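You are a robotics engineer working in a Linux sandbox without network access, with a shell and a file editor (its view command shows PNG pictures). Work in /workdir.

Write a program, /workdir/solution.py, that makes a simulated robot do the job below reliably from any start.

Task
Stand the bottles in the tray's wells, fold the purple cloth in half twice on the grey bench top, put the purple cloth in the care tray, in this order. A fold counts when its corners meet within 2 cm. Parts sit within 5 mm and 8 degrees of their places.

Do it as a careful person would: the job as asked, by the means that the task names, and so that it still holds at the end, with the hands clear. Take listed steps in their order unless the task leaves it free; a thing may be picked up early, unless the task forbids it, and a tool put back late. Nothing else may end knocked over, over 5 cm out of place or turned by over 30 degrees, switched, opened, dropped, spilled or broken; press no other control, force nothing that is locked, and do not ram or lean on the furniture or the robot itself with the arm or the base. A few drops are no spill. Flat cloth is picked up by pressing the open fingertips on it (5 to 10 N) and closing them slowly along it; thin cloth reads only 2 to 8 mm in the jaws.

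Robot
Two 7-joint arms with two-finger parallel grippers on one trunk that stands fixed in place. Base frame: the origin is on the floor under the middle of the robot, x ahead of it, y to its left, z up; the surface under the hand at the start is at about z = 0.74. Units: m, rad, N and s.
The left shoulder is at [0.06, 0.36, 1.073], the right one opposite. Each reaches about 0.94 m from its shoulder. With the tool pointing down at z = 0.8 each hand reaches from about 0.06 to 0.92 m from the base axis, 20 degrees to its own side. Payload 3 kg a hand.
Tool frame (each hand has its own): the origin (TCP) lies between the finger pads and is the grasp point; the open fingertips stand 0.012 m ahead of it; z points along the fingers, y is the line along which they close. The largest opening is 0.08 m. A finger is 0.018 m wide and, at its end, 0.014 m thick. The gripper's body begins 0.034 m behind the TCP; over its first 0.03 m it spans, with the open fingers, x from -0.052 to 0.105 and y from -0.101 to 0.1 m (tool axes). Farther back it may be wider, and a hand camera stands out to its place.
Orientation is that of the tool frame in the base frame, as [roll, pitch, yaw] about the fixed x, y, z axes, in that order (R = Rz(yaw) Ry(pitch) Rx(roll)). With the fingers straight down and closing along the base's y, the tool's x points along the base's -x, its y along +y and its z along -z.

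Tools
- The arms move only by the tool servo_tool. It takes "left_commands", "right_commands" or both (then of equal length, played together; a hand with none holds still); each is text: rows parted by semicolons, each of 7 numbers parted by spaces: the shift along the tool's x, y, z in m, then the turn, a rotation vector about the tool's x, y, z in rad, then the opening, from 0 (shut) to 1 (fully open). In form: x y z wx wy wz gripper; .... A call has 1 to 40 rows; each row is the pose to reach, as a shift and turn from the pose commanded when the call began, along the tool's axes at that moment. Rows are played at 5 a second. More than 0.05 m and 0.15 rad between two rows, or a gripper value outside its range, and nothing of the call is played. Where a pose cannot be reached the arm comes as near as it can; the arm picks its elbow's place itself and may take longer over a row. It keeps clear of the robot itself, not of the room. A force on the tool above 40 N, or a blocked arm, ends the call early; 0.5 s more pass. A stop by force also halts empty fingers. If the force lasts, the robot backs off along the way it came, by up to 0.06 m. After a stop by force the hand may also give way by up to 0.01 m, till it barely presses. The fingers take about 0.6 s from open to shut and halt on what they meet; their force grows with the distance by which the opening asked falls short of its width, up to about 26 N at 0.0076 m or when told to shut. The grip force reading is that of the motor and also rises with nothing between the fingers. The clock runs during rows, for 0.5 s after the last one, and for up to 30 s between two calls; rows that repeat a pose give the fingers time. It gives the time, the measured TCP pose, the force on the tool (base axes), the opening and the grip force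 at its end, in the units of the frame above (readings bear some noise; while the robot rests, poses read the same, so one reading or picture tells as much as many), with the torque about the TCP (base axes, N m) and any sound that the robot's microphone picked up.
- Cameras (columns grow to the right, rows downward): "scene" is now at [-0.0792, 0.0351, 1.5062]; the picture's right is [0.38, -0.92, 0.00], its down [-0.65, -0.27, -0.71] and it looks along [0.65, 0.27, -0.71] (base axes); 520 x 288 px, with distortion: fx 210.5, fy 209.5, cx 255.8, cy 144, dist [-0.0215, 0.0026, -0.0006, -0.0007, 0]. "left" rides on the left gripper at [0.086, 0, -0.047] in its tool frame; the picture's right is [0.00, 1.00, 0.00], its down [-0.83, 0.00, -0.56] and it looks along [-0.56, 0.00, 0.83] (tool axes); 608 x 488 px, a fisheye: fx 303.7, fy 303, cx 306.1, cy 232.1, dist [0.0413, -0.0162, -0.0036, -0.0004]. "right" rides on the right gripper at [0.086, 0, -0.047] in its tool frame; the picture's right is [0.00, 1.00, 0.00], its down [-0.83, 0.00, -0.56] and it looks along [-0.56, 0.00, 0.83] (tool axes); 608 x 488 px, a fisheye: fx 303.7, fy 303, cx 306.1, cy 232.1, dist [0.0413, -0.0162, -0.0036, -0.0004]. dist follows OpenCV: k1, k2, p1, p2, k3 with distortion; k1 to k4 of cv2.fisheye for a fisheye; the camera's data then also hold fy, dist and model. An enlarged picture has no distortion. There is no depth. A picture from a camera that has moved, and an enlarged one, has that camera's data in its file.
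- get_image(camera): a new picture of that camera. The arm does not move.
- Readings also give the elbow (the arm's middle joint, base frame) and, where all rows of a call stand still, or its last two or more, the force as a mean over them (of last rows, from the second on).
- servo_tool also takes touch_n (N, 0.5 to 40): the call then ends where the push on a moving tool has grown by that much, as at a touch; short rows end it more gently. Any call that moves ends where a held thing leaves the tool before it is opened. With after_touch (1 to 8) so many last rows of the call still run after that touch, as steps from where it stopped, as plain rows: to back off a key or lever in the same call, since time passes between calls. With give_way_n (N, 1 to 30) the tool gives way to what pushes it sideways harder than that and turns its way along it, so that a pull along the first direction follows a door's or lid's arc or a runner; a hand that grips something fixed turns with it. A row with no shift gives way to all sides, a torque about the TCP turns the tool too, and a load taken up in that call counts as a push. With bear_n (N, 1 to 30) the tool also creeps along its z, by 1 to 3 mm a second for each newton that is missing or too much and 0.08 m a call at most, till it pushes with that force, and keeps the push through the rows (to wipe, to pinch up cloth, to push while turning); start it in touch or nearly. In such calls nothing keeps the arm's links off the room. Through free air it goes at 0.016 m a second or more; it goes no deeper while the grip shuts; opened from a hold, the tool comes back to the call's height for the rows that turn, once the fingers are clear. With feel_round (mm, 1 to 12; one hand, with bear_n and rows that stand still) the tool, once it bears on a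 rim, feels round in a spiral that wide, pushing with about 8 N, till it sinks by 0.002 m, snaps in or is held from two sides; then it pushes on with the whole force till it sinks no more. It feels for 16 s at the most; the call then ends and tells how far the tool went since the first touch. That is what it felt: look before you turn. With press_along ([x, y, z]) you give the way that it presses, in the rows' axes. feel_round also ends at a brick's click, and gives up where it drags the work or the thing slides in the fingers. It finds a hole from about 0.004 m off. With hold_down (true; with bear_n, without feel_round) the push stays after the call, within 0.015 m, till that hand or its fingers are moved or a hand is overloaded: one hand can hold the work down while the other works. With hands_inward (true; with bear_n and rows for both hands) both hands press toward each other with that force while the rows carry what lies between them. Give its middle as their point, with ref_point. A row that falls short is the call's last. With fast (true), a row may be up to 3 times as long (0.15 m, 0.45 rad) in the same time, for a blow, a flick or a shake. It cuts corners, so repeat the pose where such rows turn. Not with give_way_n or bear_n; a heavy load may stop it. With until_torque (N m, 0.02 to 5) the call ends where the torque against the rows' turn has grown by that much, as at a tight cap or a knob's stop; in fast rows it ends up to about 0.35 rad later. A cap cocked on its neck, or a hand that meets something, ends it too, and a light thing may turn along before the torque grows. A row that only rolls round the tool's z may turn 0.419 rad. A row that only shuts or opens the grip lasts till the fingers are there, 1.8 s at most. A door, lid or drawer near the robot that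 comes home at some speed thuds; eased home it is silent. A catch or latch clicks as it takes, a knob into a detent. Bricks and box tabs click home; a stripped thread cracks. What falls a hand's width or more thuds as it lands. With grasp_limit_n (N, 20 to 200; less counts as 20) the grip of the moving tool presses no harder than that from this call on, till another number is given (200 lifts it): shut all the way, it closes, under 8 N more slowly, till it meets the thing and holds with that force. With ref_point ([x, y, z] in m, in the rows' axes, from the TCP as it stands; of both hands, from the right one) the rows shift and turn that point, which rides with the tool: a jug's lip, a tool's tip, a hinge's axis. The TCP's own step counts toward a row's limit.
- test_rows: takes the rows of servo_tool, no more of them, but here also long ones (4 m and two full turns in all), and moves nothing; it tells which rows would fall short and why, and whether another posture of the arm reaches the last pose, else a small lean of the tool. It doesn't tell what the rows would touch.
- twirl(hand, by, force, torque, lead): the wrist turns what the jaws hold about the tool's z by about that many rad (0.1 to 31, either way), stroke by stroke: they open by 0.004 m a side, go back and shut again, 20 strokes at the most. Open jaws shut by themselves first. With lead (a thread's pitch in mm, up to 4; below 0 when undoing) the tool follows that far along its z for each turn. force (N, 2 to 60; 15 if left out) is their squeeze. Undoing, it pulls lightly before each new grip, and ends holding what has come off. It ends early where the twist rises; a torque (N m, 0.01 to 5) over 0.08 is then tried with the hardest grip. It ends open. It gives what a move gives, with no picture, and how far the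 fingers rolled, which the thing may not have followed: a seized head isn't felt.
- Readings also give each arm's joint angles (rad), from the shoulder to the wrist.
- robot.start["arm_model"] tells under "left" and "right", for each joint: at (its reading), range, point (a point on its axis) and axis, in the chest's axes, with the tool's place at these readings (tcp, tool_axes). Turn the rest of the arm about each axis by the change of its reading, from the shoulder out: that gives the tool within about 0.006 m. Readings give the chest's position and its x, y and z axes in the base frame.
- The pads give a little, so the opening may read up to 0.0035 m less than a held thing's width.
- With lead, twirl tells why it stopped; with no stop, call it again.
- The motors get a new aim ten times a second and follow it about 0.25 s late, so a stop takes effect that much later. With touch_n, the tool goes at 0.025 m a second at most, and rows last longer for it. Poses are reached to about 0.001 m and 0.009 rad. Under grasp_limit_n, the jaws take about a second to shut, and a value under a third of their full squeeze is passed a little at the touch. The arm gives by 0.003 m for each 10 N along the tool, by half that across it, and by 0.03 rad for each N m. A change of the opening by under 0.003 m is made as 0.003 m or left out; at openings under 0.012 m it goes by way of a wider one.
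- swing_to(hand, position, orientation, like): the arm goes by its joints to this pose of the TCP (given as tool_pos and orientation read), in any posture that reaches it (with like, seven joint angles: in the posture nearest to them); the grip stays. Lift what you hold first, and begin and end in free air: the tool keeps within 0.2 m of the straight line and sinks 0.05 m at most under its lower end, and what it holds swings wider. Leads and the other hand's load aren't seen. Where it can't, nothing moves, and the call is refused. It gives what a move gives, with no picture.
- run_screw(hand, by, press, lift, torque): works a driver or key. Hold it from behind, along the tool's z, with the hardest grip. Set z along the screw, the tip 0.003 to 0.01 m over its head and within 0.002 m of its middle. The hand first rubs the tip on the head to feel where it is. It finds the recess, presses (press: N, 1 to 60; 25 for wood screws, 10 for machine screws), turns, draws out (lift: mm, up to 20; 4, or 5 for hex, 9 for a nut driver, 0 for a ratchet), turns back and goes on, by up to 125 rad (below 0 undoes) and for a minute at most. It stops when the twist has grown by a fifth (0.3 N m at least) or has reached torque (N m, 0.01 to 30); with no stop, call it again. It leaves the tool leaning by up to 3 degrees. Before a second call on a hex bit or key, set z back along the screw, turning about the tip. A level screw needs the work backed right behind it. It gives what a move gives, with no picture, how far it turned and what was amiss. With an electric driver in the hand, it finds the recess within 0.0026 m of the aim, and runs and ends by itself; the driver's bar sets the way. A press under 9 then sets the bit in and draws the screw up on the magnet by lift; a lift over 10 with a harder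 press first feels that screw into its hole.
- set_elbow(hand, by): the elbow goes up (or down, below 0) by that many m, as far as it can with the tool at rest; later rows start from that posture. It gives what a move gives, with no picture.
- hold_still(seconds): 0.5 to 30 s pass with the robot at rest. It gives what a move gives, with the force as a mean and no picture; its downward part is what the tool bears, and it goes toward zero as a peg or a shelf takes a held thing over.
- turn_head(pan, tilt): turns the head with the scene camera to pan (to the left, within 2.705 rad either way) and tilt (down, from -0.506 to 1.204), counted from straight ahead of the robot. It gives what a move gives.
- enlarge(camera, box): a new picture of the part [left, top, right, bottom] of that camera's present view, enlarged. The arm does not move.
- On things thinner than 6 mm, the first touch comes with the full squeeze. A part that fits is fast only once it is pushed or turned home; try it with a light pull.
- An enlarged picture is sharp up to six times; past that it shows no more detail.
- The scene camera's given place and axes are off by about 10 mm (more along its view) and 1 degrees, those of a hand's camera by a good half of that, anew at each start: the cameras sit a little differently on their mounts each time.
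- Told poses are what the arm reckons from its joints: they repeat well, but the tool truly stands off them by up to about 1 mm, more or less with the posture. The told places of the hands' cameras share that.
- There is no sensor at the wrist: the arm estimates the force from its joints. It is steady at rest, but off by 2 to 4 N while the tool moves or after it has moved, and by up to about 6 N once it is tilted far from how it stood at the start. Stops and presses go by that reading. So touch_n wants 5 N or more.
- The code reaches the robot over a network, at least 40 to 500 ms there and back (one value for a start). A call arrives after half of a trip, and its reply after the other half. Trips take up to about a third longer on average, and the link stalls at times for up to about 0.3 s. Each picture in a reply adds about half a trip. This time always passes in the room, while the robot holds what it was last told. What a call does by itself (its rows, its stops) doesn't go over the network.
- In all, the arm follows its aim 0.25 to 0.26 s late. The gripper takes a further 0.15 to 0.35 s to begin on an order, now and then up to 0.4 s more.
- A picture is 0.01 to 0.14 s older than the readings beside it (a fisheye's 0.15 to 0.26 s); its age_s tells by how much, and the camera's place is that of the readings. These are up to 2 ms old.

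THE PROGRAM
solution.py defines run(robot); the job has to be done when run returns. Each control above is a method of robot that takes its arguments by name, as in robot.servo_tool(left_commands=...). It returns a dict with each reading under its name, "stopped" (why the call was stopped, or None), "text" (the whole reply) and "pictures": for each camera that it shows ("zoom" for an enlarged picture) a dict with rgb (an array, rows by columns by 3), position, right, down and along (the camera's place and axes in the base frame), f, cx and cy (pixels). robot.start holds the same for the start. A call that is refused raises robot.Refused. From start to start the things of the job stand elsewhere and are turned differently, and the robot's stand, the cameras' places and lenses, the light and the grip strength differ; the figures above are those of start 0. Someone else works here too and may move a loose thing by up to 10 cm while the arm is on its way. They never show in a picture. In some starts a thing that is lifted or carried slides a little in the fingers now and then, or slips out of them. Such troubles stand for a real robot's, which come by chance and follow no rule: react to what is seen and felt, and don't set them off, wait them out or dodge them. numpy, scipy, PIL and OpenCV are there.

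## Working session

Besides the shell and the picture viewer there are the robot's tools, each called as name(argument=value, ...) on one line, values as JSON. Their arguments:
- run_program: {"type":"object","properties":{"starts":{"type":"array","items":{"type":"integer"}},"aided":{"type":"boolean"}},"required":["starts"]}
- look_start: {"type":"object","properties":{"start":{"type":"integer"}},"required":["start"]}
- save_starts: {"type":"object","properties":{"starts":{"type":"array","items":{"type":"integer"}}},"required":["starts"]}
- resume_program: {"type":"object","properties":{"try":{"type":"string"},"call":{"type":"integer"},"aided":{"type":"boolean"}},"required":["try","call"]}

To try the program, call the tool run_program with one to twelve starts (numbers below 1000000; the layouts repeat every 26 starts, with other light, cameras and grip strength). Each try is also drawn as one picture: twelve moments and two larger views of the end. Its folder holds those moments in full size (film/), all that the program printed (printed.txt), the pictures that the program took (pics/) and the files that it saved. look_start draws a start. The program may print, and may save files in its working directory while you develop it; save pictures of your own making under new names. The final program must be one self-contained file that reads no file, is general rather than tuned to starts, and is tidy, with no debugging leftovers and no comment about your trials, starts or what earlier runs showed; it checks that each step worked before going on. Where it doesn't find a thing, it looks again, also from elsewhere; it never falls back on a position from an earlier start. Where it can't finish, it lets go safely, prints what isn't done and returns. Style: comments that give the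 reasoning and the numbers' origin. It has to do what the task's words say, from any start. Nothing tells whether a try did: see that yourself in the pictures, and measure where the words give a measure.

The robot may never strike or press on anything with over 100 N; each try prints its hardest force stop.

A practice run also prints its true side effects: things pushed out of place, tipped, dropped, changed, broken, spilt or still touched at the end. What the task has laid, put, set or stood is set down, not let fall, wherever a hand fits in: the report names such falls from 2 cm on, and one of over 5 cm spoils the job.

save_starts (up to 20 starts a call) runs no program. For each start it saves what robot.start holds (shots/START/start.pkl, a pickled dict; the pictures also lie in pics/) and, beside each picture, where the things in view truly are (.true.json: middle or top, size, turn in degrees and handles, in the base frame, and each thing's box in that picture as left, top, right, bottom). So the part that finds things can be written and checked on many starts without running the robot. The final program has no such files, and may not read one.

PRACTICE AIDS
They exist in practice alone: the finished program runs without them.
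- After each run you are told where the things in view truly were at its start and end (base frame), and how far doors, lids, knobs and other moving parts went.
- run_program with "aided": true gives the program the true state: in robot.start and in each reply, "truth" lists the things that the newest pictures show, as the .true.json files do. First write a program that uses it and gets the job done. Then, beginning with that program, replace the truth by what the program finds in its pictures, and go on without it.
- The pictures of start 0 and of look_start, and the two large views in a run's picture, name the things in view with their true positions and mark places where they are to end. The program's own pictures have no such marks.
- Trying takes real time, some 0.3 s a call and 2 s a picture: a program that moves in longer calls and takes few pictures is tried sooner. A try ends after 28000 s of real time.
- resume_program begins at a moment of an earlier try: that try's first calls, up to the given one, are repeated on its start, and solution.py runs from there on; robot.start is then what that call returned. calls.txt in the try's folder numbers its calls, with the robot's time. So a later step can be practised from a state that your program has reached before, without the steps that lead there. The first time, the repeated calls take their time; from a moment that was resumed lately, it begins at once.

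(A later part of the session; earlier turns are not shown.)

```bash
cd /workdir && wc -l src/*.py && cat src/p0_core.py
```

```text
  430 src/p0_core.py
  301 src/p1_things.py
  214 src/p2_bench.py
  248 src/p3_bottles.py
  118 src/p4_outline.py
  212 src/p5_handling.py
  311 src/p6_folding.py
   52 src/p9_main.py
 1886 total
"""Stand three bottles in the tray's wells, fold the cloth twice, lay it in the tray.

All lengths are in metres and all places in the base frame. A hand's pose is the array
[x, y, z, yaw, lean, roll]; with the three angles at zero the fingers point straight down
and the camera sits on the side of the robot.
"""
from collections import namedtuple
from contextlib import suppress
from itertools import permutations, product

import cv2
import numpy as np
from scipy import ndimage
from scipy.optimize import least_squares
from scipy.spatial.transform import Rotation

HANDS = ("left", "right")
SIDE = {"left": 1.0, "right": -1.0}
OTHER = {"left": "right", "right": "left"}
UP = np.array([0.0, 0.0, 1.0])

# From the robot's description.
BENCH_Z = 0.74
SHOULDER = {hand: np.array([0.06, 0.36 * SIDE[hand], 1.073]) for hand in HANDS}
FINGERTIP = 0.012                       # the tips stand this far ahead of the TCP
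FULL_OPENING = 0.08
CAMERA_AT = np.array([0.086, 0.0, -0.047])
CAMERA_TILT = 0.597                     # a hand's camera looks this far across its fingers
ROW_SHIFT, ROW_TURN = 0.048, 0.14       # just under what one row may do

# Where an idle hand waits: over everything on the bench, and out of the other hand's reach.
PARK = {hand: np.array([0.40, 0.58 * SIDE[hand], 1.10, 0, 0, 0]) for hand in HANDS}
EASY_JOINTS = [0.0, -0.4, 0.0, 2.4, 0.0, 1.1, 0.0]      # elbow on top, far from every limit


class Setback(Exception):
    """A step did not work out; the caller looks again and has another go."""


# ------------------------------------------------------------------------------ geometry

def unit(v):
    v = np.asarray(v, float)
    return v / (np.linalg.norm(v, axis=-1, keepdims=True) + 1e-12)


def length(v):
    return np.linalg.norm(v, axis=-1)


def heading(angle):
    return np.stack([np.cos(angle), np.sin(angle)], -1)


def bearing(v):
    return np.arctan2(v[..., 1], v[..., 0])


def wrap(angle, period=2 * np.pi):
    return (angle + period / 2) % period - period / 2


def across(v):
    """A level vector turned a quarter to the left."""
    return np.stack([-v[..., 1], v[..., 0]], -1)


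def at_height(xy, z):
    xy = np.asarray(xy, float)[..., :2]
    return np.concatenate([xy, np.broadcast_to(z, xy.shape[:-1])[..., None]], -1)


def pose_at(xy, z, yaw=0.0, lean=0.0):
    return np.array([xy[0], xy[1], z, yaw, lean, 0.0])


def shifted(pose, by):
    return pose + np.r_[by, np.zeros(6 - len(by))]


def raised(pose, z):
    return shifted(pose, [0, 0, z - pose[2]])


def backed_off(pose, by):
    return shifted(pose, -by * tool_axes(pose)[:, 2])


def tool_axes(pose):
    """The tool's axes as columns. A positive lean points the fingers away from the camera."""
    turn = Rotation.from_euler("ZYX", [pose[3], -pose[4], pose[5]])
    return turn.as_matrix() * [-1, 1, -1]


def reach_left(hand, pose, strain=0.0):
    """How much reach the arm has to spare at this pose; below zero it is out of reach.

    From the arm model: the last joint's axis is met 0.207 behind the TCP, the wrist lies
    0.088 beside that and can get 0.719 from the shoulder, of which 0.70 is used, or by some
    strain more. The last joint turns 2.08 rad inward and 3.65 outward; the elbow's swing
    takes up some 0.4.
    """
    along = tool_axes(pose)[:, 2]
    out = pose[:3] - 0.207 * along - SHOULDER[hand]
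    wrist = out - 0.088 * unit(out - (out @ along) * along)
    inward = SIDE[hand] * (pose[3] - bearing(out))
    return min(0.70 + strain - length(wrist), 0.2 * (1.65 - inward), 0.2 * (inward + 3.3))


def pose_to_view(point, distance, yaw, lean):
    """The pose whose camera has a point in the clear part of its view, above the fingers."""
    pose = pose_at([0, 0], 0, yaw, lean)
    axes = tool_axes(pose)
    sight = axes @ [-np.sin(CAMERA_TILT - 0.2), 0, np.cos(CAMERA_TILT - 0.2)]
    return shifted(pose, point - distance * sight - axes @ CAMERA_AT)


class Grid:
    """A level raster of the base frame: rows run along x, columns along y."""

    def __init__(self, low, high, cell):
        self.low, self.cell = np.array(low, float), cell
        self.xy = np.stack(np.meshgrid(*(np.arange(a, b, cell) for a, b in zip(low, high)),
                                       indexing="ij"), -1)

    def place(self, index):
        return self.low + np.asarray(index) * self.cell

    def read(self, values, xy):
        index = np.moveaxis((np.asarray(xy) - self.low) / self.cell, -1, 0)
        flat = ndimage.map_coordinates(values.astype(np.float32), index.reshape(2, -1), order=1)
        return flat.reshape(index.shape[1:])


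# All of the bench that a hand can get to.
WORKSPACE = Grid((0.24, -0.50), (1.02, 0.86), 0.004)


# ------------------------------------------------------------------------------ pictures

class Picture:
    """A picture with its lens, and with the camera's pose as corrected for its mount."""

    def __init__(self, data, camera, mount, grey):
        self.data, self.camera, self.grey = data, camera, grey
        self.layers = {}
        self.posts = []             # top and radius of upright things that hide what is behind them
        told = np.stack([data["right"], data["down"], data["along"]], 1)
        self.position = data["position"] + told @ mount[:3]
        self.axes = told @ Rotation.from_rotvec(mount[3:]).as_matrix()
        self.size = np.array(data["rgb"].shape[1::-1])

    def remounted(self, mount):
        twin = Picture(self.data, self.camera, mount, self.grey)
        twin.layers = self.layers
        return twin

    def project(self, points):
        x, y, z = np.moveaxis((points - self.position) @ self.axes, -1, 0)
        lens, k = self.data, self.data.get("dist")
        if lens.get("model") == "fisheye":
            r = np.hypot(x, y) + 1e-12
            t = np.arctan2(r, z)
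            scale = t * (1 + k[0] * t**2 + k[1] * t**4 + k[2] * t**6 + k[3] * t**8) / r
        else:
            z = np.maximum(z, 1e-3)
            r2 = np.minimum((x * x + y * y) / z**2, 4.0)
            scale = (1 + k[0] * r2 + k[1] * r2**2) / z if k is not None else 1 / z
        return np.stack([lens["cx"] + lens["f"] * scale * x,
                         lens["cy"] + lens.get("fy", lens["f"]) * scale * y], -1)

    def sees(self, points):
        """Whether points fall in the frame, clear of the hand's fingers, the dark rim and posts."""
        pixels = self.project(points)
        inside = ((pixels > 2) & (pixels < self.size - 3)).all(-1)
        if self.camera in HANDS:
            x, y, z = np.moveaxis(unit((points - self.position) @ self.axes), -1, 0)
            inside &= (y < 0.24) & (z > 0.50)
        for top, radius in self.posts:
            # How near the line of sight comes to the post's axis, once it is below its top.
            ray, to_top = points - self.position, top - self.position
            nearest = np.clip(ray[..., :2] @ to_top[:2] / length(ray[..., :2])**2,
                              np.clip(to_top[2] / ray[..., 2], 0, 1), 1)
            inside &= length(nearest[..., None] * ray[..., :2] - to_top[:2]) > radius
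        return inside

    def pixel_size(self, point):
        return length(point - self.position) / self.data["f"]

    def layer(self, name):
        """One measure of colour for every pixel, with the bench top as neutral and as 1."""
        if not self.layers:
            smooth = cv2.GaussianBlur(self.data["rgb"].astype(np.float32), (0, 0), 0.8)
            r, g, b = np.moveaxis((smooth + 4) / self.grey.astype(np.float32), -1, 0)
            red, blue = np.log(r / g), np.log(b / g)
            light = (r + g + b) / 3
            self.layers.update(red=red, blue=blue, light=light, dark=-light, unblue=-b,
                               warm=red - blue, tint=np.hypot(red, blue))
        return self.layers[name]

    def read(self, name, pixels):
        return ndimage.map_coordinates(self.layer(name), [pixels[..., 1], pixels[..., 0]],
                                       order=1, mode="nearest")


def bench_grey(data):
    """The bench top's colour to this camera: the median of the neutral pixels that fall on it."""
    plain = Picture(data, None, np.zeros(6), None)
    points = at_height(Grid((0.45, -0.45), (0.90, 0.50), 0.01).xy, BENCH_Z)
    u, v = plain.project(points)[plain.sees(points)].astype(int).T
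    colours = data["rgb"][v, u] + 4.0
    tint = np.ptp(np.log(colours), axis=1)
    return np.median(colours[tint <= np.percentile(tint, 60)], axis=0)


def ramp(value, low, high):
    """0 at low, 1 at high and straight between them: a soft threshold."""
    return np.clip((value - low) / (high - low), 0, 1)


# A stretch of a model's outline: its points, a step outward from each of them, and the layer
# that falls off in that direction.
Edge = namedtuple("Edge", "points outward layer")


def trace(picture, edge, reach):
    """Where, within reach of a modelled edge, the picture has it: pixels, normals, found."""
    pixels = picture.project(edge.points)
    normals = across(unit(np.gradient(pixels, axis=0)))
    outward = picture.project(edge.points + 0.002 * edge.outward) - pixels
    normals *= np.sign((outward * normals).sum(1))[:, None]
    span = max(2.5, reach / picture.pixel_size(edge.points.mean(0)))
    steps = np.arange(-span, span, 0.2)
    values = picture.read(edge.layer, pixels[:, None] + steps[:, None] * normals[:, None])
    fall = -ndimage.gaussian_filter1d(values, 4, axis=1, order=1, mode="nearest") / 0.2
    best = fall.argmax(1)
    # Grain gives slopes of about 0.01 a pixel; a real edge is several times steeper.
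    found = (fall.max(1) > 0.03) & (best > 2) & (best < len(steps) - 3) & picture.sees(edge.points)
    return pixels + steps[best, None] * normals, normals, found


def fit_edges(model, guess, spread, reaches):
    """Fit a model's numbers to the edges in pictures, searching ever more narrowly.

    model(numbers) gives (picture, edge) pairs; spread says how far each number may plausibly
    lie from its guess. Returns the numbers and the share of the visible outline that lies
    within 0.7 mm of an edge, which tells a true fit from a false one.
    """
    guess = np.array(guess, float)
    numbers = guess
    for reach in reaches:
        traced = [trace(picture, edge, reach) for picture, edge in model(numbers)]

        def misfit(trial):
            rows = [((picture.project(edge.points) - pixels) * normals).sum(1)[found]
                    * picture.pixel_size(edge.points[0])
                    for (picture, edge), (pixels, normals, found) in zip(model(trial), traced)]
            return np.concatenate(rows + [0.0003 * (trial - guess) / spread])

        result = least_squares(misfit, numbers, loss="cauchy", f_scale=reach / 5,
                               x_scale=spread, max_nfev=15, gtol=None)
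        numbers = result.x
    visible = sum(picture.sees(edge.points).sum() for picture, edge in model(numbers))
    return numbers, (np.abs(result.fun[:-len(guess)]) < 0.0007).sum() / max(visible, 20)


# ------------------------------------------------------------------------------ the robot

class Rig:
    """The robot's controls in terms of absolute poses and corrected pictures."""

    def __init__(self, robot):
        self.robot = robot
        self.readings = robot.start
        self.aim = {hand: np.zeros(6) for hand in HANDS}
        self.aim = {hand: self.pose(hand) for hand in HANDS}
        self.opening = {hand: FULL_OPENING if self.width(hand) > 0.03 else 0.0 for hand in HANDS}
        self.mount = {camera: np.zeros(6) for camera in (*HANDS, "scene")}
        self.lens, self.grey = {}, {}

    def pose(self, hand):
        axes = Rotation.from_euler("xyz", self.readings[hand + "_orientation"]).as_matrix()
        yaw, pitch, roll = Rotation.from_matrix(axes * [-1, 1, -1]).as_euler("ZYX")
        yaw = self.aim[hand][3] + wrap(yaw - self.aim[hand][3])
        return np.r_[self.readings[hand + "_tool_pos"], yaw, -pitch, roll]

    def width(self, hand):
        return self.readings[hand + "_width"]

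    def rows(self, hand, track):
        start, axes = self.aim[hand], tool_axes(self.aim[hand])
        rows = [[*(pose[:3] - start[:3]) @ axes,
                 *Rotation.from_matrix(axes.T @ tool_axes(pose)).as_rotvec(),
                 opening / FULL_OPENING] for pose, opening in track]
        return "; ".join(" ".join(f"{value:.5f}" for value in row) for row in rows)

    def play(self, tracks, **options):
        """Play a list of (pose, opening) for each hand. Returns why it stopped, or None."""
        for first in range(0, len(next(iter(tracks.values()))), 40):
            part = {hand: track[first:first + 40] for hand, track in tracks.items()}
            self.readings = self.robot.servo_tool(
                **{hand + "_commands": self.rows(hand, track) for hand, track in part.items()},
                **options)
            stopped = self.readings["stopped"]
            for hand, track in part.items():
                self.aim[hand], self.opening[hand] = track[-1]
                measured = self.pose(hand)
                off = measured - self.aim[hand]
                # Rows count from the commanded pose, which a stop or a press leaves elsewhere.
                if length(off[3:]) > 0.016 or "measured one" in (stopped or ""):
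                    self.aim[hand] = measured
                elif length(off[:3]) > 0.003 or stopped or "bear_n" in options:
                    self.aim[hand] = np.r_[measured[:3], self.aim[hand][3:]]
            if stopped:
                return stopped
        return None

    def legs(self, routes, speed, turn=ROW_TURN):
        """Rows along each hand's poses in turn, with the hands in step and every leg eased."""
        tracks = {hand: [] for hand in routes}
        at = dict(self.aim)
        for goals in zip(*routes.values()):
            ways = {hand: goal - at[hand] for hand, goal in zip(routes, goals)}
            rows = max(max(length(way[:3]) / min(speed / 5, ROW_SHIFT), length(way[3:]) / turn)
                       for way in ways.values())
            count = int(np.ceil(1.3 * rows + 1e-9))
            for u in np.arange(1, count + 1) / count:
                eased = u - 0.25 * np.sin(2 * np.pi * u) / (2 * np.pi)
                for hand, way in ways.items():
                    tracks[hand].append((at[hand] + eased * way, self.opening[hand]))
            at.update(zip(routes, goals))
        return tracks

    def move_hands(self, routes, speed=0.24):
        """Take hands through free air, and make sure that they got there."""
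        # The last row is repeated: a hand's picture is a quarter of a second old.
        tracks = {hand: track + track[-1:] for hand, track in self.legs(routes, speed).items()}
        for _ in range(3):
            stopped = self.play(tracks)
            if stopped:
                raise Setback(stopped)
            misses = np.max([[length((self.pose(hand) - pose) * [1, 1, 1, 0.1, 0.1, 0.1])
                              for pose, _ in track] for hand, track in tracks.items()], axis=0)
            if misses[-1] < 0.008:
                return
            self.raise_elbows(*HANDS)
            rest = {hand: [pose for pose, _ in track[misses.argmin():]] for hand, track in tracks.items()}
            tracks = self.legs(rest, 2 * speed)
        raise Setback("a hand fell short of its pose")

    def move(self, hand, *poses, speed=0.24):
        self.move_hands({hand: poses}, speed)

    def travel(self, hand, pose, height):
        """Rise to a safe height, cross over and come down on a pose."""
        start = self.aim[hand]
        self.move(hand, raised(start, max(start[2], height)),
                  raised(pose, max(pose[2], height)), pose)

    def settle(self, hand, pose):
        """Come onto a pose more closely than one move does, by making up what is missing."""
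        for _ in range(3):
            off = pose - self.pose(hand)
            if length(off[:2]) < 0.0004 and length(off[3:]) < 0.006:
                break
            self.move(hand, self.aim[hand] + off, speed=0.08)

    def touch_down(self, hand, z, force=6.0):
        """Go straight down to z at the most. Returns whether something was met."""
        tracks = self.legs({hand: [raised(self.aim[hand], z)]}, speed=0.05)
        return bool(self.play(tracks, touch_n=force))

    def grip(self, openings):
        self.play({hand: [(self.aim[hand], opening)] * 2 for hand, opening in openings.items()})

    def park(self, *hands):
        routes = {hand: [raised(self.aim[hand], max(self.aim[hand][2], 1.0)), PARK[hand]]
                  for hand in hands if length(self.aim[hand] - PARK[hand]) > 0.01}
        if routes:
            self.move_hands(routes)
        self.unwind(*hands)

    def unwind(self, *hands):
        """Swing back a shoulder that has turned over. Only for an empty hand, high in the air."""
        for hand in hands:
            if abs(self.readings[hand + "_joint angles"][0]) > 1.7:
                pose = self.aim[hand]
                # If that is refused the arm works on as it is, with less to spare.
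                with suppress(self.robot.Refused):
                    self.readings = self.robot.swing_to(
                        hand=hand, position=pose[:3].tolist(), like=EASY_JOINTS,
                        orientation=Rotation.from_matrix(tool_axes(pose)).as_euler("xyz").tolist())

    def raise_elbows(self, *hands):
        """Put elbows back on top. They wander as the hands move, till the arms meet each other."""
        for hand in hands:
            # The third joint is at zero when the elbow is straight over the line to the hand.
            if abs(self.readings[hand + "_joint angles"][2]) > 0.45:
                self.readings = self.robot.set_elbow(hand=hand, by=0.3)

    def look(self, camera):
        data = self.robot.get_image(camera=camera)["pictures"][camera]
        self.lens[camera] = data
        if camera not in self.grey:
            self.grey[camera] = bench_grey(data)
        return Picture(data, camera, self.mount[camera], self.grey[camera])

    def look_closely(self, hand, points):
        """An enlarged picture from a hand's camera that takes in the given points."""
        if hand not in self.lens:
            self.look(hand)
        pose = self.pose(hand)
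        axes = tool_axes(pose)
        sin, cos = np.sin(CAMERA_TILT), np.cos(CAMERA_TILT)
        now = dict(self.lens[hand], position=pose[:3] + axes @ CAMERA_AT, right=axes[:, 1],
                   down=axes @ [-cos, 0, -sin], along=axes @ [-sin, 0, cos])
        whole = Picture(now, hand, self.mount[hand], None)
        pixels = whole.project(np.reshape(points, (-1, 3)))
        low = np.clip(pixels.min(0), 0, whole.size - 60)
        high = np.clip(pixels.max(0), low + 60, whole.size)
        reply = self.robot.enlarge(camera=hand, box=[int(v) for v in (*low, *high)])
        return Picture(reply["pictures"]["zoom"], hand, self.mount[hand], self.grey[hand])


def cube(middle, half):
    """The corners of a box, to say what a picture should take in."""
    signs = np.array([[x, y, z] for x in (-1, 1) for y in (-1, 1) for z in (-1, 1)])
    return middle + signs * half
```

```bash
cd /workdir && cat src/p1_things.py
```

```text
# ------------------------------------------------------------------------------ the tray

# Measured in rectified close-ups. In the tray's own frame x runs along the row of wells,
# from the widest to the narrowest, and y from the compartment to the wells.
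TRAY_HALF = np.array([0.110, 0.138])
TRAY_RIM_Z = BENCH_Z + 0.030
TRAY_FLOOR_Z = BENCH_Z + 0.005
COMPARTMENT = np.array([0.0, -0.028])   # its middle; inside it is 0.21 square
WELL_PLAY = 0.0015                      # each well's radius exceeds its bottle's by this


class Bottle(namedtuple("Bottle", "name radius height hue well")):
    """A kind of bottle. The hue is the bearing of its colour in the (red, blue) layers."""

    CAP_RADIUS, CAP_HEIGHT = 0.010, 0.016
    LABEL_FROM = 0.0305

    @property
    def label_to(self):
        """Where the label's white ends; its top seventh is a dark band."""
        return self.LABEL_FROM + 0.86 * (self.height - 0.035 - self.LABEL_FROM)

    @property
    def shoulder(self):
        return self.height - 0.032

    @property
    def grip_height(self):
        """With the TCP here the pads cover the cap and the tips stay off the shoulder."""
        return self.height - 0.007


# Tallest first, so that the hand's body passes over those that still stand about.
BOTTLES = (Bottle("polish bottle", 0.0200, 0.110, np.radians(-56), (-0.068, 0.110)),
           Bottle("cleaner bottle", 0.0165, 0.098, np.radians(-143), (0.004, 0.110)),
           Bottle("oil bottle", 0.0130, 0.086, np.radians(-81), (0.072, 0.110)))


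def on_tray(tray, xy):
    """Places of the tray's frame in the base frame; a tray is [x, y, yaw]."""
    xy = np.asarray(xy, float)
    return tray[:2] + xy[..., :1] * heading(tray[2]) + xy[..., 1:] * across(heading(tray[2]))


def past_compartment(tray, xy):
    """How far places lie beyond the compartment's walls; below zero they are inside."""
    axes = np.stack([heading(tray[2]), across(heading(tray[2]))], 1)
    return np.abs((xy - on_tray(tray, COMPARTMENT)) @ axes).max(-1) - 0.105


def tray_edges(tray, picture, layer="unblue", wells=True):
    """The tray's outline as the picture should show it, and the far rims of its wells."""
    edges = []
    for out in np.array([[1, 0], [-1, 0], [0, 1], [0, -1]]):
        local = (out + np.linspace(-0.92, 0.92, 24)[:, None] * across(out)) * TRAY_HALF
        normal = on_tray(tray, out) - tray[:2]
        # A side that faces the camera shows its foot, any other its rim. The compartment's
        # walls are rounded off at both, by about a millimetre.
        rounded = local[:, 1] < 0.082
        if (picture.position[:2] - on_tray(tray, out * TRAY_HALF)) @ normal > 0:
            z, inset = BENCH_Z, 0.0005 + 0.0008 * rounded
        else:
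            z, inset = TRAY_RIM_Z - 0.0015 * rounded, 0.0002 + 0 * rounded
        edges.append(Edge(at_height(on_tray(tray, local - inset[:, None] * out), z),
                          at_height(normal, 0), layer))
    for bottle in BOTTLES if wells else ():
        middle = on_tray(tray, bottle.well)
        ring = heading(bearing(middle - picture.position[:2]) + np.linspace(-1.2, 1.2, 14))
        edges.append(Edge(at_height(middle + (bottle.radius + WELL_PLAY) * ring, TRAY_RIM_Z),
                          at_height(-ring, 0), "light"))
    return edges


def tray_box(tray):
    corners = on_tray(tray, cube(np.zeros(3), 1)[:, :2] * (TRAY_HALF + 0.03))
    return at_height(corners, np.tile([BENCH_Z, TRAY_RIM_Z], 4))


def spot_tray(pictures):
    """The tray's rough place: a rectangle of its size with wood inside and none around it."""
    points = at_height(WORKSPACE.xy, TRAY_RIM_Z - 0.01)
    votes, views = 0, 0
    for picture in pictures:
        pixels, seen = picture.project(points), picture.sees(points)
        # The wood's red reads 0.22 to 0.35, that of the brown floor 0.13 at the most.
        wood = (ramp(picture.read("red", pixels), 0.12, 0.22)
                * ramp(picture.read("blue", pixels), -0.05, -0.20))
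        votes, views = votes + seen * (2 * wood - 1), views + seen
    votes = (votes / np.maximum(views, 1)).astype(np.float32)
    offsets = Grid((-0.22, -0.22), (0.222, 0.222), WORKSPACE.cell).xy
    best = (0.0, None)
    for yaw in np.arange(0, np.pi, np.radians(3)):
        beyond = (np.abs(offsets @ np.stack([heading(yaw), across(heading(yaw))], 1))
                  - TRAY_HALF).max(-1)
        inside, around = beyond < 0, (beyond >= 0) & (beyond < 0.025)
        template = (inside / inside.sum() - around / around.sum()).astype(np.float32) / 2
        score = cv2.filter2D(votes, -1, template, borderType=cv2.BORDER_CONSTANT)
        if score.max() > best[0]:
            peak = np.unravel_index(score.argmax(), score.shape)
            best = (score.max(), np.r_[WORKSPACE.place(peak), yaw])
    return best[1] if best[0] > 0.4 else None


def facing_wells(tray, picture):
    """The outline fits both ways round; take the way in which the wells' dark mouths fit too."""
    def contrast(trial):
        ring = heading(np.linspace(0, 2 * np.pi, 24, endpoint=False))
        total = 0.0
        for bottle in BOTTLES:
            inner, outer = (np.log(picture.read("light", picture.project(at_height(
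                on_tray(trial, bottle.well) + (bottle.radius + margin) * ring, TRAY_RIM_Z))))
                for margin in (-0.003, 0.005))
            total += np.abs(outer - inner).mean()
        return total
    return max((tray, tray + [0, 0, np.pi]), key=contrast)


def fit_tray(tray, picture, reach=0.012):
    spread = [0.02, 0.02, 0.1]
    if reach > 0.004:
        tray, _ = fit_edges(lambda t: [(picture, e) for e in tray_edges(t, picture, "warm", False)],
                            tray, spread, (reach, 0.005))
    return fit_edges(lambda t: [(picture, e) for e in tray_edges(t, picture)],
                     tray, spread, (0.003, 0.0015))


def fit_mounts(tray, pictures):
    """The tray's place together with how both hands' cameras truly sit on their mounts.

    The tray keeps still while the cameras turn and shift, so only the true mounts make its
    outline fit in all pictures at once.
    """
    def model(numbers, **how):
        mounts = dict(zip(HANDS, numbers[3:].reshape(2, 6)))
        true = [picture.remounted(mounts[picture.camera]) for picture in pictures]
        return [(p, edge) for p in true for edge in tray_edges(numbers[:3], p, **how)]

    spread = np.r_[0.02, 0.02, 0.1, np.tile([0.005] * 3 + [0.01] * 3, 2)]
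    numbers, _ = fit_edges(lambda n: model(n, layer="warm", wells=False),
                           np.r_[tray, np.zeros(12)], spread, (0.018, 0.007))
    first = pictures[0].remounted(numbers[3:9])
    numbers[:3] = facing_wells(numbers[:3], first)
    numbers, share = fit_edges(model, numbers, spread, (0.003, 0.0015))
    return numbers[:3], dict(zip(HANDS, numbers[3:].reshape(2, 6))), share


# ------------------------------------------------------------------------------ the bottles

def bottle_likeness(picture, bottle, feet, axis, sunk=False):
    """From 0 to 1: coloured body, pale label, coloured shoulder and black cap, each in place."""
    sight = picture.position - feet
    facing = unit(sight - (sight * axis).sum(-1, keepdims=True) * axis)

    def part(radius, height):
        pixels = picture.project(feet + radius * facing + height * axis)
        return [picture.read(name, pixels) for name in ("red", "blue", "light")]

    def coloured(red, blue, tint, tolerance):
        off_hue = np.abs(wrap(np.arctan2(blue, red) - bottle.hue))
        return (ramp(np.hypot(red, blue), tint / 2, tint)
                * ramp(off_hue, tolerance + 0.15, tolerance))

    # The shoulder faces the light and shows the full colour; sheen dulls the body's.
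    shoulder = coloured(*part((bottle.radius + 0.008) / 2, bottle.shoulder + 0.005)[:2], 0.9, 0.15)
    body = coloured(*part(bottle.radius, bottle.LABEL_FROM / 2)[:2], 0.35, 0.45)
    red, blue, light = part(bottle.radius, (bottle.LABEL_FROM + bottle.label_to) / 2)
    label = ramp(np.hypot(red, blue), 0.4, 0.2) * ramp(light, 0.4, 0.6)
    red, blue, light = part(0.003, bottle.height - 0.004)
    cap = ramp(np.hypot(red, blue), 0.25, 0.12) * ramp(light, 0.7, 0.45)
    seen = picture.sees(feet) & picture.sees(feet + bottle.height * axis)
    # In a well the body is hidden, and a neighbour may hide the label.
    return seen * cap * shoulder * (1.0 if sunk else (0.3 + 0.7 * body) * (0.2 + 0.8 * label))


def stands_in_well(pictures, tray, bottle):
    feet = at_height(on_tray(tray, bottle.well) + Grid([-0.002] * 2, [0.003] * 2, 0.002).xy, TRAY_FLOOR_Z)
    return max(bottle_likeness(picture, bottle, feet, UP, sunk=True).max() for picture in pictures) > 0.6


def spot_bottle(pictures, bottle):
    """The rough foot and axis of a bottle that stands or lies anywhere, or None."""
    middles = at_height(WORKSPACE.xy, BENCH_Z + bottle.radius)
    # To save time, a lying bottle is sought only about cells of a strong, warm or green colour.
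    near = ndimage.binary_dilation(np.any([
        picture.sees(middles) & (picture.read("blue", picture.project(middles)) < -0.35)
        & (picture.read("tint", picture.project(middles)) > 0.7) for picture in pictures], 0),
        iterations=3)
    poses = [(np.ones_like(near), -bottle.radius * UP, UP)]
    poses += [(near, -bottle.shoulder * axis, axis)
              for axis in at_height(heading(np.arange(0, 2 * np.pi, 0.16)), 0)]
    best = (0.0, None)
    for cells, to_foot, axis in poses:
        scores = np.zeros((len(pictures), *cells.shape), np.float32)
        scores[:, cells] = [bottle_likeness(picture, bottle, middles[cells] + to_foot, axis)
                            for picture in pictures]
        # The cameras' errors part the pictures' peaks by a cell or two, so each is widened.
        scores = ndimage.gaussian_filter(ndimage.maximum_filter(scores, (1, 3, 3)), (0, 1, 1))
        total = (scores**2).sum(0)
        peak = np.unravel_index(total.argmax(), total.shape)
        # Leads, wood and print score up to 0.35, a bottle seen from the side close to 1.
        if scores.max(0)[peak] > 0.45 and total[peak] > best[0]:
            best = (total[peak], (middles[peak] + to_foot, axis))
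    return best[1]


def bottle_edges(picture, bottle, foot, axis, held=False):
    """A bottle's outline and the label's two rims. In the hand, the fingers hide the cap."""
    sight = picture.position - foot
    sight = sight - (sight @ axis) * axis
    facing, distance = unit(sight), length(sight)
    sideways = np.cross(axis, facing)

    def around(angles):
        return np.cos(angles)[:, None] * facing + np.sin(angles)[:, None] * sideways

    def arc(radius, height, outward, layer, behind=0.0):
        ring = around(behind + np.linspace(-1.1, 1.1, 16))
        return Edge(foot + radius * ring + height * axis, outward * axis, layer)

    def flanks(radius, low, high, layer):
        tangent = np.arccos(min(radius / distance, 1.0))
        heights = np.linspace(low, high, 10)[:, None]
        return [Edge(foot + radius * out + heights * axis, out, layer)
                for out in around(np.array([-tangent, tangent]))]

    edges = [arc(bottle.radius, bottle.LABEL_FROM, 1, "unblue"),
             arc(bottle.radius, bottle.label_to, 1, "light")]
    if held:
        return edges + flanks(bottle.radius, bottle.LABEL_FROM + 0.001, bottle.label_to, "light")
    top = bottle.height
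    return (edges + [arc(bottle.CAP_RADIUS - 0.0003, top, 1, "dark", np.pi)]
            + flanks(bottle.radius, 0.004, bottle.LABEL_FROM - 0.002, "unblue")
            + flanks(bottle.CAP_RADIUS, top - 0.012, top - 0.002, "dark"))


def fit_bottle(picture, bottle, xy, floor=BENCH_Z):
    """A standing bottle's exact place, and how well it fits there."""
    def model(place):
        foot = at_height(place, floor)
        return [(picture, edge) for edge in bottle_edges(picture, bottle, foot, UP)]
    return fit_edges(model, xy, [0.02, 0.02], (0.007, 0.003, 0.0015))


def fit_tilted_bottle(pictures, bottle, foot, axis, held=False):
    """A bottle's foot and axis in any pose. In the hand, the grip has fixed most of that."""
    pivot, shift, tilt, reaches = ((bottle.grip_height, 0.002, 0.02, (0.006, 0.003, 0.0012)) if held else
                                   (bottle.height / 2, 0.01, 0.2, (0.012, 0.006, 0.003, 0.0015)))
    sideways = np.linalg.svd(axis[None])[2][1:]

    def posed(numbers):
        tilted = unit(axis + numbers[3:] @ sideways)
        return foot + numbers[:3] + pivot * (axis - tilted), tilted

    def model(numbers):
        return [(picture, edge) for picture in pictures
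                for edge in bottle_edges(picture, bottle, *posed(numbers), held)]

    numbers, share = fit_edges(model, np.zeros(5), [shift] * 3 + [tilt] * 2, reaches)
    return *posed(numbers), share


# ------------------------------------------------------------------------------ the bench

def purple(picture, pixels):
    """From 0 to 1. The cloth's blue reads 0.3 to 0.7; blue leads and print lack its red."""
    return (ramp(picture.read("blue", pixels), 0.08, 0.24)
            * ramp(picture.read("red", pixels), -0.08, 0.0))


def largest_patch(mask):
    labels, count = ndimage.label(mask)
    return labels == 1 + np.bincount(labels.ravel())[1:].argmax() if count else mask


def cloth_cells(pictures):
    """The cells of the workspace that most pictures show purple."""
    points = at_height(WORKSPACE.xy, BENCH_Z + 0.01)
    votes = sum(picture.sees(points) * (purple(picture, picture.project(points)) - 0.45)
                for picture in pictures)
    return largest_patch(ndimage.binary_opening(votes > 0, iterations=2))


def bare_cells(pictures):
    """The cells of the workspace that are bare bench top, or lie under the cloth.

    Bare top is neutral in colour and smooth; shadows are too soft to count as edges. A cell
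    is bare if any picture shows it so, since tall things hide other cells in each. The
    floor is cut off by the bench's edge, so only the largest patch is kept.
    """
    points = at_height(WORKSPACE.xy, BENCH_Z)
    bare = False
    for picture in pictures:
        pixels = picture.project(points)
        light = picture.read("light", pixels)
        slope = ndimage.gaussian_gradient_magnitude(np.log(light), 0.7)
        rough = (picture.read("tint", pixels) > 0.16) | (slope > 0.05) | (light < 0.5)
        cloth = ndimage.binary_dilation(purple(picture, pixels) > 0.5, iterations=5)
        bare = bare | (picture.sees(points) & (cloth | ~ndimage.binary_dilation(rough)))
    return largest_patch(bare)
```

```bash
cd /workdir && cat src/p2_bench.py
```

```text
# ------------------------------------------------------------------------------ looking round

# At this height the fingertips pass over the tallest bottle with 5 cm to spare.
CRUISE_Z = 0.92

# Places and yaws from which the two cameras see all of the workspace, each set from another
# side. From each they look twice, with these leans: near, and far.
OVERVIEWS = ({"left": ([0.38, 0.36], -0.2), "right": ([0.38, -0.16], 0.2)},
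             {"left": ([0.60, 0.34], -1.2), "right": ([0.55, -0.22], 1.0)},
             {"left": ([0.55, 0.20], 0.4), "right": ([0.55, -0.30], 0.0)})
OVERVIEW_LEANS = (0.42, 0.0)


def within_reach(hand, pose):
    """The pose, drawn toward the shoulder as far as it takes."""
    inward = unit(SHOULDER[hand][:2] - pose[:2])
    for _ in range(40):
        if reach_left(hand, pose) > 0:
            break
        pose = shifted(pose, 0.01 * inward)
    return pose


def hand_clearance(pose, opening, points):
    """The gap between a hand and the nearest of some points.

    The hand is three boxes in the tool's axes: fingers, body with camera, and wrist.
    """
    spread = opening / 2 + 0.028
    boxes = np.array([[[-0.012, -spread, -0.034], [0.012, spread, FINGERTIP]],
                      [[-0.052, -0.101, -0.120], [0.105, 0.101, -0.034]],
                      [[-0.070, -0.070, -0.300], [0.070, 0.070, -0.120]]])
    local = ((points - pose[:3]) @ tool_axes(pose))[:, None]
    outside = np.maximum(boxes[:, 0] - local, local - boxes[:, 1])
    gaps = np.where(outside.max(-1) > 0, length(np.maximum(outside, 0)), outside.max(-1))
    return gaps.min(initial=1.0)


class Bench:
    """What was last seen on the bench, and the ways of looking at it anew."""

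    def __init__(self, rig):
        self.rig = rig
        self.tray = None
        self.bottles = {}           # where each stands, be it on the bench or in its well
        self.cloth = self.bare = None
        self.edge = self.lane = None    # x of the front edge; y of the clear strip to fold on
        # Two tilted hands close together, right in front of the robot, would bend a wrist back
        # past its stop. So once the cloth is narrow it is worked on this far to one side.
        self.aside = 0.07

    def overview(self, turn=0):
        rig, pictures = self.rig, []
        for lean in OVERVIEW_LEANS:
            rig.move_hands({hand: [raised(rig.aim[hand], max(rig.aim[hand][2], 1.0)),
                                   pose_at(xy, 1.13, yaw, lean)]
                            for hand, (xy, yaw) in OVERVIEWS[turn].items()})
            pictures += [rig.look(hand) for hand in HANDS]
        rig.unwind(*HANDS)
        self.cloth, self.bare = cloth_cells(pictures), bare_cells(pictures)
        return pictures

    def search(self, spot):
        """Look over the bench, from further sides if need be, till spot(pictures) finds a thing."""
        pictures = []
        for turn in range(len(OVERVIEWS)):
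            pictures += self.overview(turn)
            found = spot(pictures)
            if found is not None:
                return found
        return None

    def go_over(self, tray):
        view = pose_to_view(at_height(tray, TRAY_RIM_Z), 0.35, 0.0, -0.35)
        self.rig.travel("left", within_reach("left", view), CRUISE_Z)

    def over_tray(self):
        """Find the tray anywhere on the bench, and look straight down on it."""
        def spot(pictures):
            tray = spot_tray(pictures)
            if tray is None:
                return None
            self.go_over(tray)
            return spot_tray([self.rig.look("left")])

        tray = self.search(spot)
        if tray is None:
            raise Setback("the tray is nowhere to be seen")
        return tray

    def calibrate(self):
        """Find the tray, and use it to learn how the hands' cameras sit on their mounts."""
        rig = self.rig
        tray = self.over_tray()
        pictures = [rig.look_closely("left", tray_box(tray))]
        # Turning the hand shows a camera's offset, shifting it sideways shows its twist.
        views = {"left": [(0.9, 0, 0), (0, 0.15, 0.15), (-1.5, -0.1, 0), (0, 0.1, -0.2)],
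                 "right": [(0.2, 0.1, -0.3), (0.5, 0.2, -0.1), (1.9, 0.2, 0)]}
        for hand, other in (HANDS, HANDS[::-1]):
            rig.park(other)
            for yaw, lean, aside in views[hand]:
                pose = pose_to_view(at_height(tray, TRAY_RIM_Z) + [0, aside, 0], 0.35, yaw, lean)
                rig.move(hand, within_reach(hand, pose))
                pictures.append(rig.look_closely(hand, tray_box(tray)))
        tray, mounts, share = fit_mounts(tray, pictures)
        if share < 0.55:
            raise Setback("the tray did not look the same from all sides")
        self.tray = tray
        rig.mount.update(mounts)

    def survey(self):
        self.calibrate()
        self.find_edge()
        return True

    def check_tray(self):
        """Refit the tray from where the left hand is. False if it isn't about where it was."""
        picture = self.rig.look_closely("left", tray_box(self.tray))
        tray, share = fit_tray(self.tray, picture)
        # Bottles and cloth hide parts of it, so less of a fit will do where it hasn't moved.
        fits = share > (0.3 if length(tray[:2] - self.tray[:2]) < 0.003 else 0.5)
        if fits:
            self.tray = tray
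        return fits

    def find_tray(self):
        """Look at the tray, and for it all over if it has been moved."""
        self.go_over(self.tray)
        if self.check_tray():
            return
        tray = self.over_tray()
        tray[2] = self.tray[2] + wrap(tray[2] - self.tray[2], np.pi)
        self.tray = tray
        if not self.check_tray():
            raise Setback("the tray can't be made out")

    def find_bottles(self):
        """The foot and axis of each bottle that does not stand in its well."""
        def spot(pictures):
            places = {bottle: spot_bottle(pictures, bottle) for bottle in BOTTLES
                      if not stands_in_well(pictures, self.tray, bottle)}
            return places if all(places.values()) else None

        places = self.search(spot)
        if places is None:
            self.find_tray()
            raise Setback("a bottle is nowhere to be seen")
        self.bottles = {bottle: on_tray(self.tray, bottle.well) for bottle in BOTTLES}
        self.bottles.update({bottle: (foot + bottle.height / 2 * axis)[:2]
                             for bottle, (foot, axis) in places.items()})
        return places

    def find_cloth(self):
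        def spot(pictures):
            cells = WORKSPACE.xy[cloth_cells(pictures)]
            # Even as a tight heap it covers more than a square of 7 cm.
            return cells.mean(0) if len(cells) * WORKSPACE.cell**2 > 0.07**2 else None

        place = self.search(spot)
        if place is None:
            raise Setback("the cloth is nowhere to be seen")
        return place

    def find_edge(self):
        """Find the bench's front edge, which the robot stands square to."""
        rig = self.rig
        self.overview()
        x, y = WORKSPACE.xy[:, 0, 0], WORKSPACE.xy[0, :, 1]
        rough = np.median(x[self.bare[:, np.abs(y) < 0.2].argmax(0)]) - WORKSPACE.cell
        rig.move_hands({"left": [pose_to_view(np.array([rough + 0.10, 0.05, BENCH_Z]), 0.36, 0.0, -0.4)],
                        "right": [PARK["right"]]})
        picture = rig.look_closely("left", cube(np.array([rough, 0.03, BENCH_Z]), [0.04, 0.2, 0]))
        along = np.linspace(-0.15, 0.2, 60)
        (edge,), share = fit_edges(
            lambda edge: [(picture, Edge(at_height(np.c_[0 * along + edge, along], BENCH_Z),
                                         np.array([-1.0, 0, 0]), "light"))],
            [rough], [0.02], (0.02, 0.005, 0.002))
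        if share < 0.4:
            raise Setback("the bench's front edge can't be made out")
        self.edge = edge

    def choose_lane(self):
        """Choose where along the front edge to fold, as near to the robot's middle as may be."""
        x, y = WORKSPACE.xy[:, 0, 0], WORKSPACE.xy[0, :, 1]
        # The flat cloth needs bare top, and the hands beside it need room for their cameras.
        free = self.bare[(x > self.edge + 0.02) & (x < self.edge + 0.33)].mean(0) > 0.96
        spare = ndimage.distance_transform_edt(free) * WORKSPACE.cell - CLOTH_SIDE / 2
        obstacles = self.obstacles(cloth=False)
        for i in np.flatnonzero(spare > -0.05):
            spare[i] = min(spare[i], *(
                hand_clearance(pose, 0.04, obstacles) + 0.01 for by in (0.0, 0.15, 0.3)
                for pose in hand_poses(stance([self.edge + by, y[i]], LOW_Z, WIDEST)).values()))
        self.lane = y[(np.minimum(spare, 0.05) - 0.05 * np.abs(y)).argmax()]

    def side_lane(self):
        return np.copysign(max(abs(self.lane), self.aside), self.lane)

    def obstacles(self, but=None, cloth=True):
        """Points on the tops of what stands about."""
        ring = heading(np.arange(8) * np.pi / 4)
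        tray = Grid(-TRAY_HALF, TRAY_HALF + 0.001, 0.011).xy.reshape(-1, 2)
        solid = np.abs(tray - COMPARTMENT).max(1) > 0.10
        points = [at_height(on_tray(self.tray, tray[solid]), TRAY_RIM_Z)]
        if cloth:
            # A heap of this cloth stands 5 to 7 cm high at its peak.
            points.append(at_height(WORKSPACE.xy[::2, ::2][self.cloth[::2, ::2]], BENCH_Z + 0.06))
        for bottle, xy in self.bottles.items():
            if bottle != but:
                points += [at_height(xy + bottle.CAP_RADIUS * ring, TRAY_FLOOR_Z + bottle.height)]
                points += [at_height(xy + bottle.radius * ring, TRAY_FLOOR_Z + share * bottle.shoulder)
                           for share in (0.5, 0.75, 1.0)]
        return np.concatenate(points)
```

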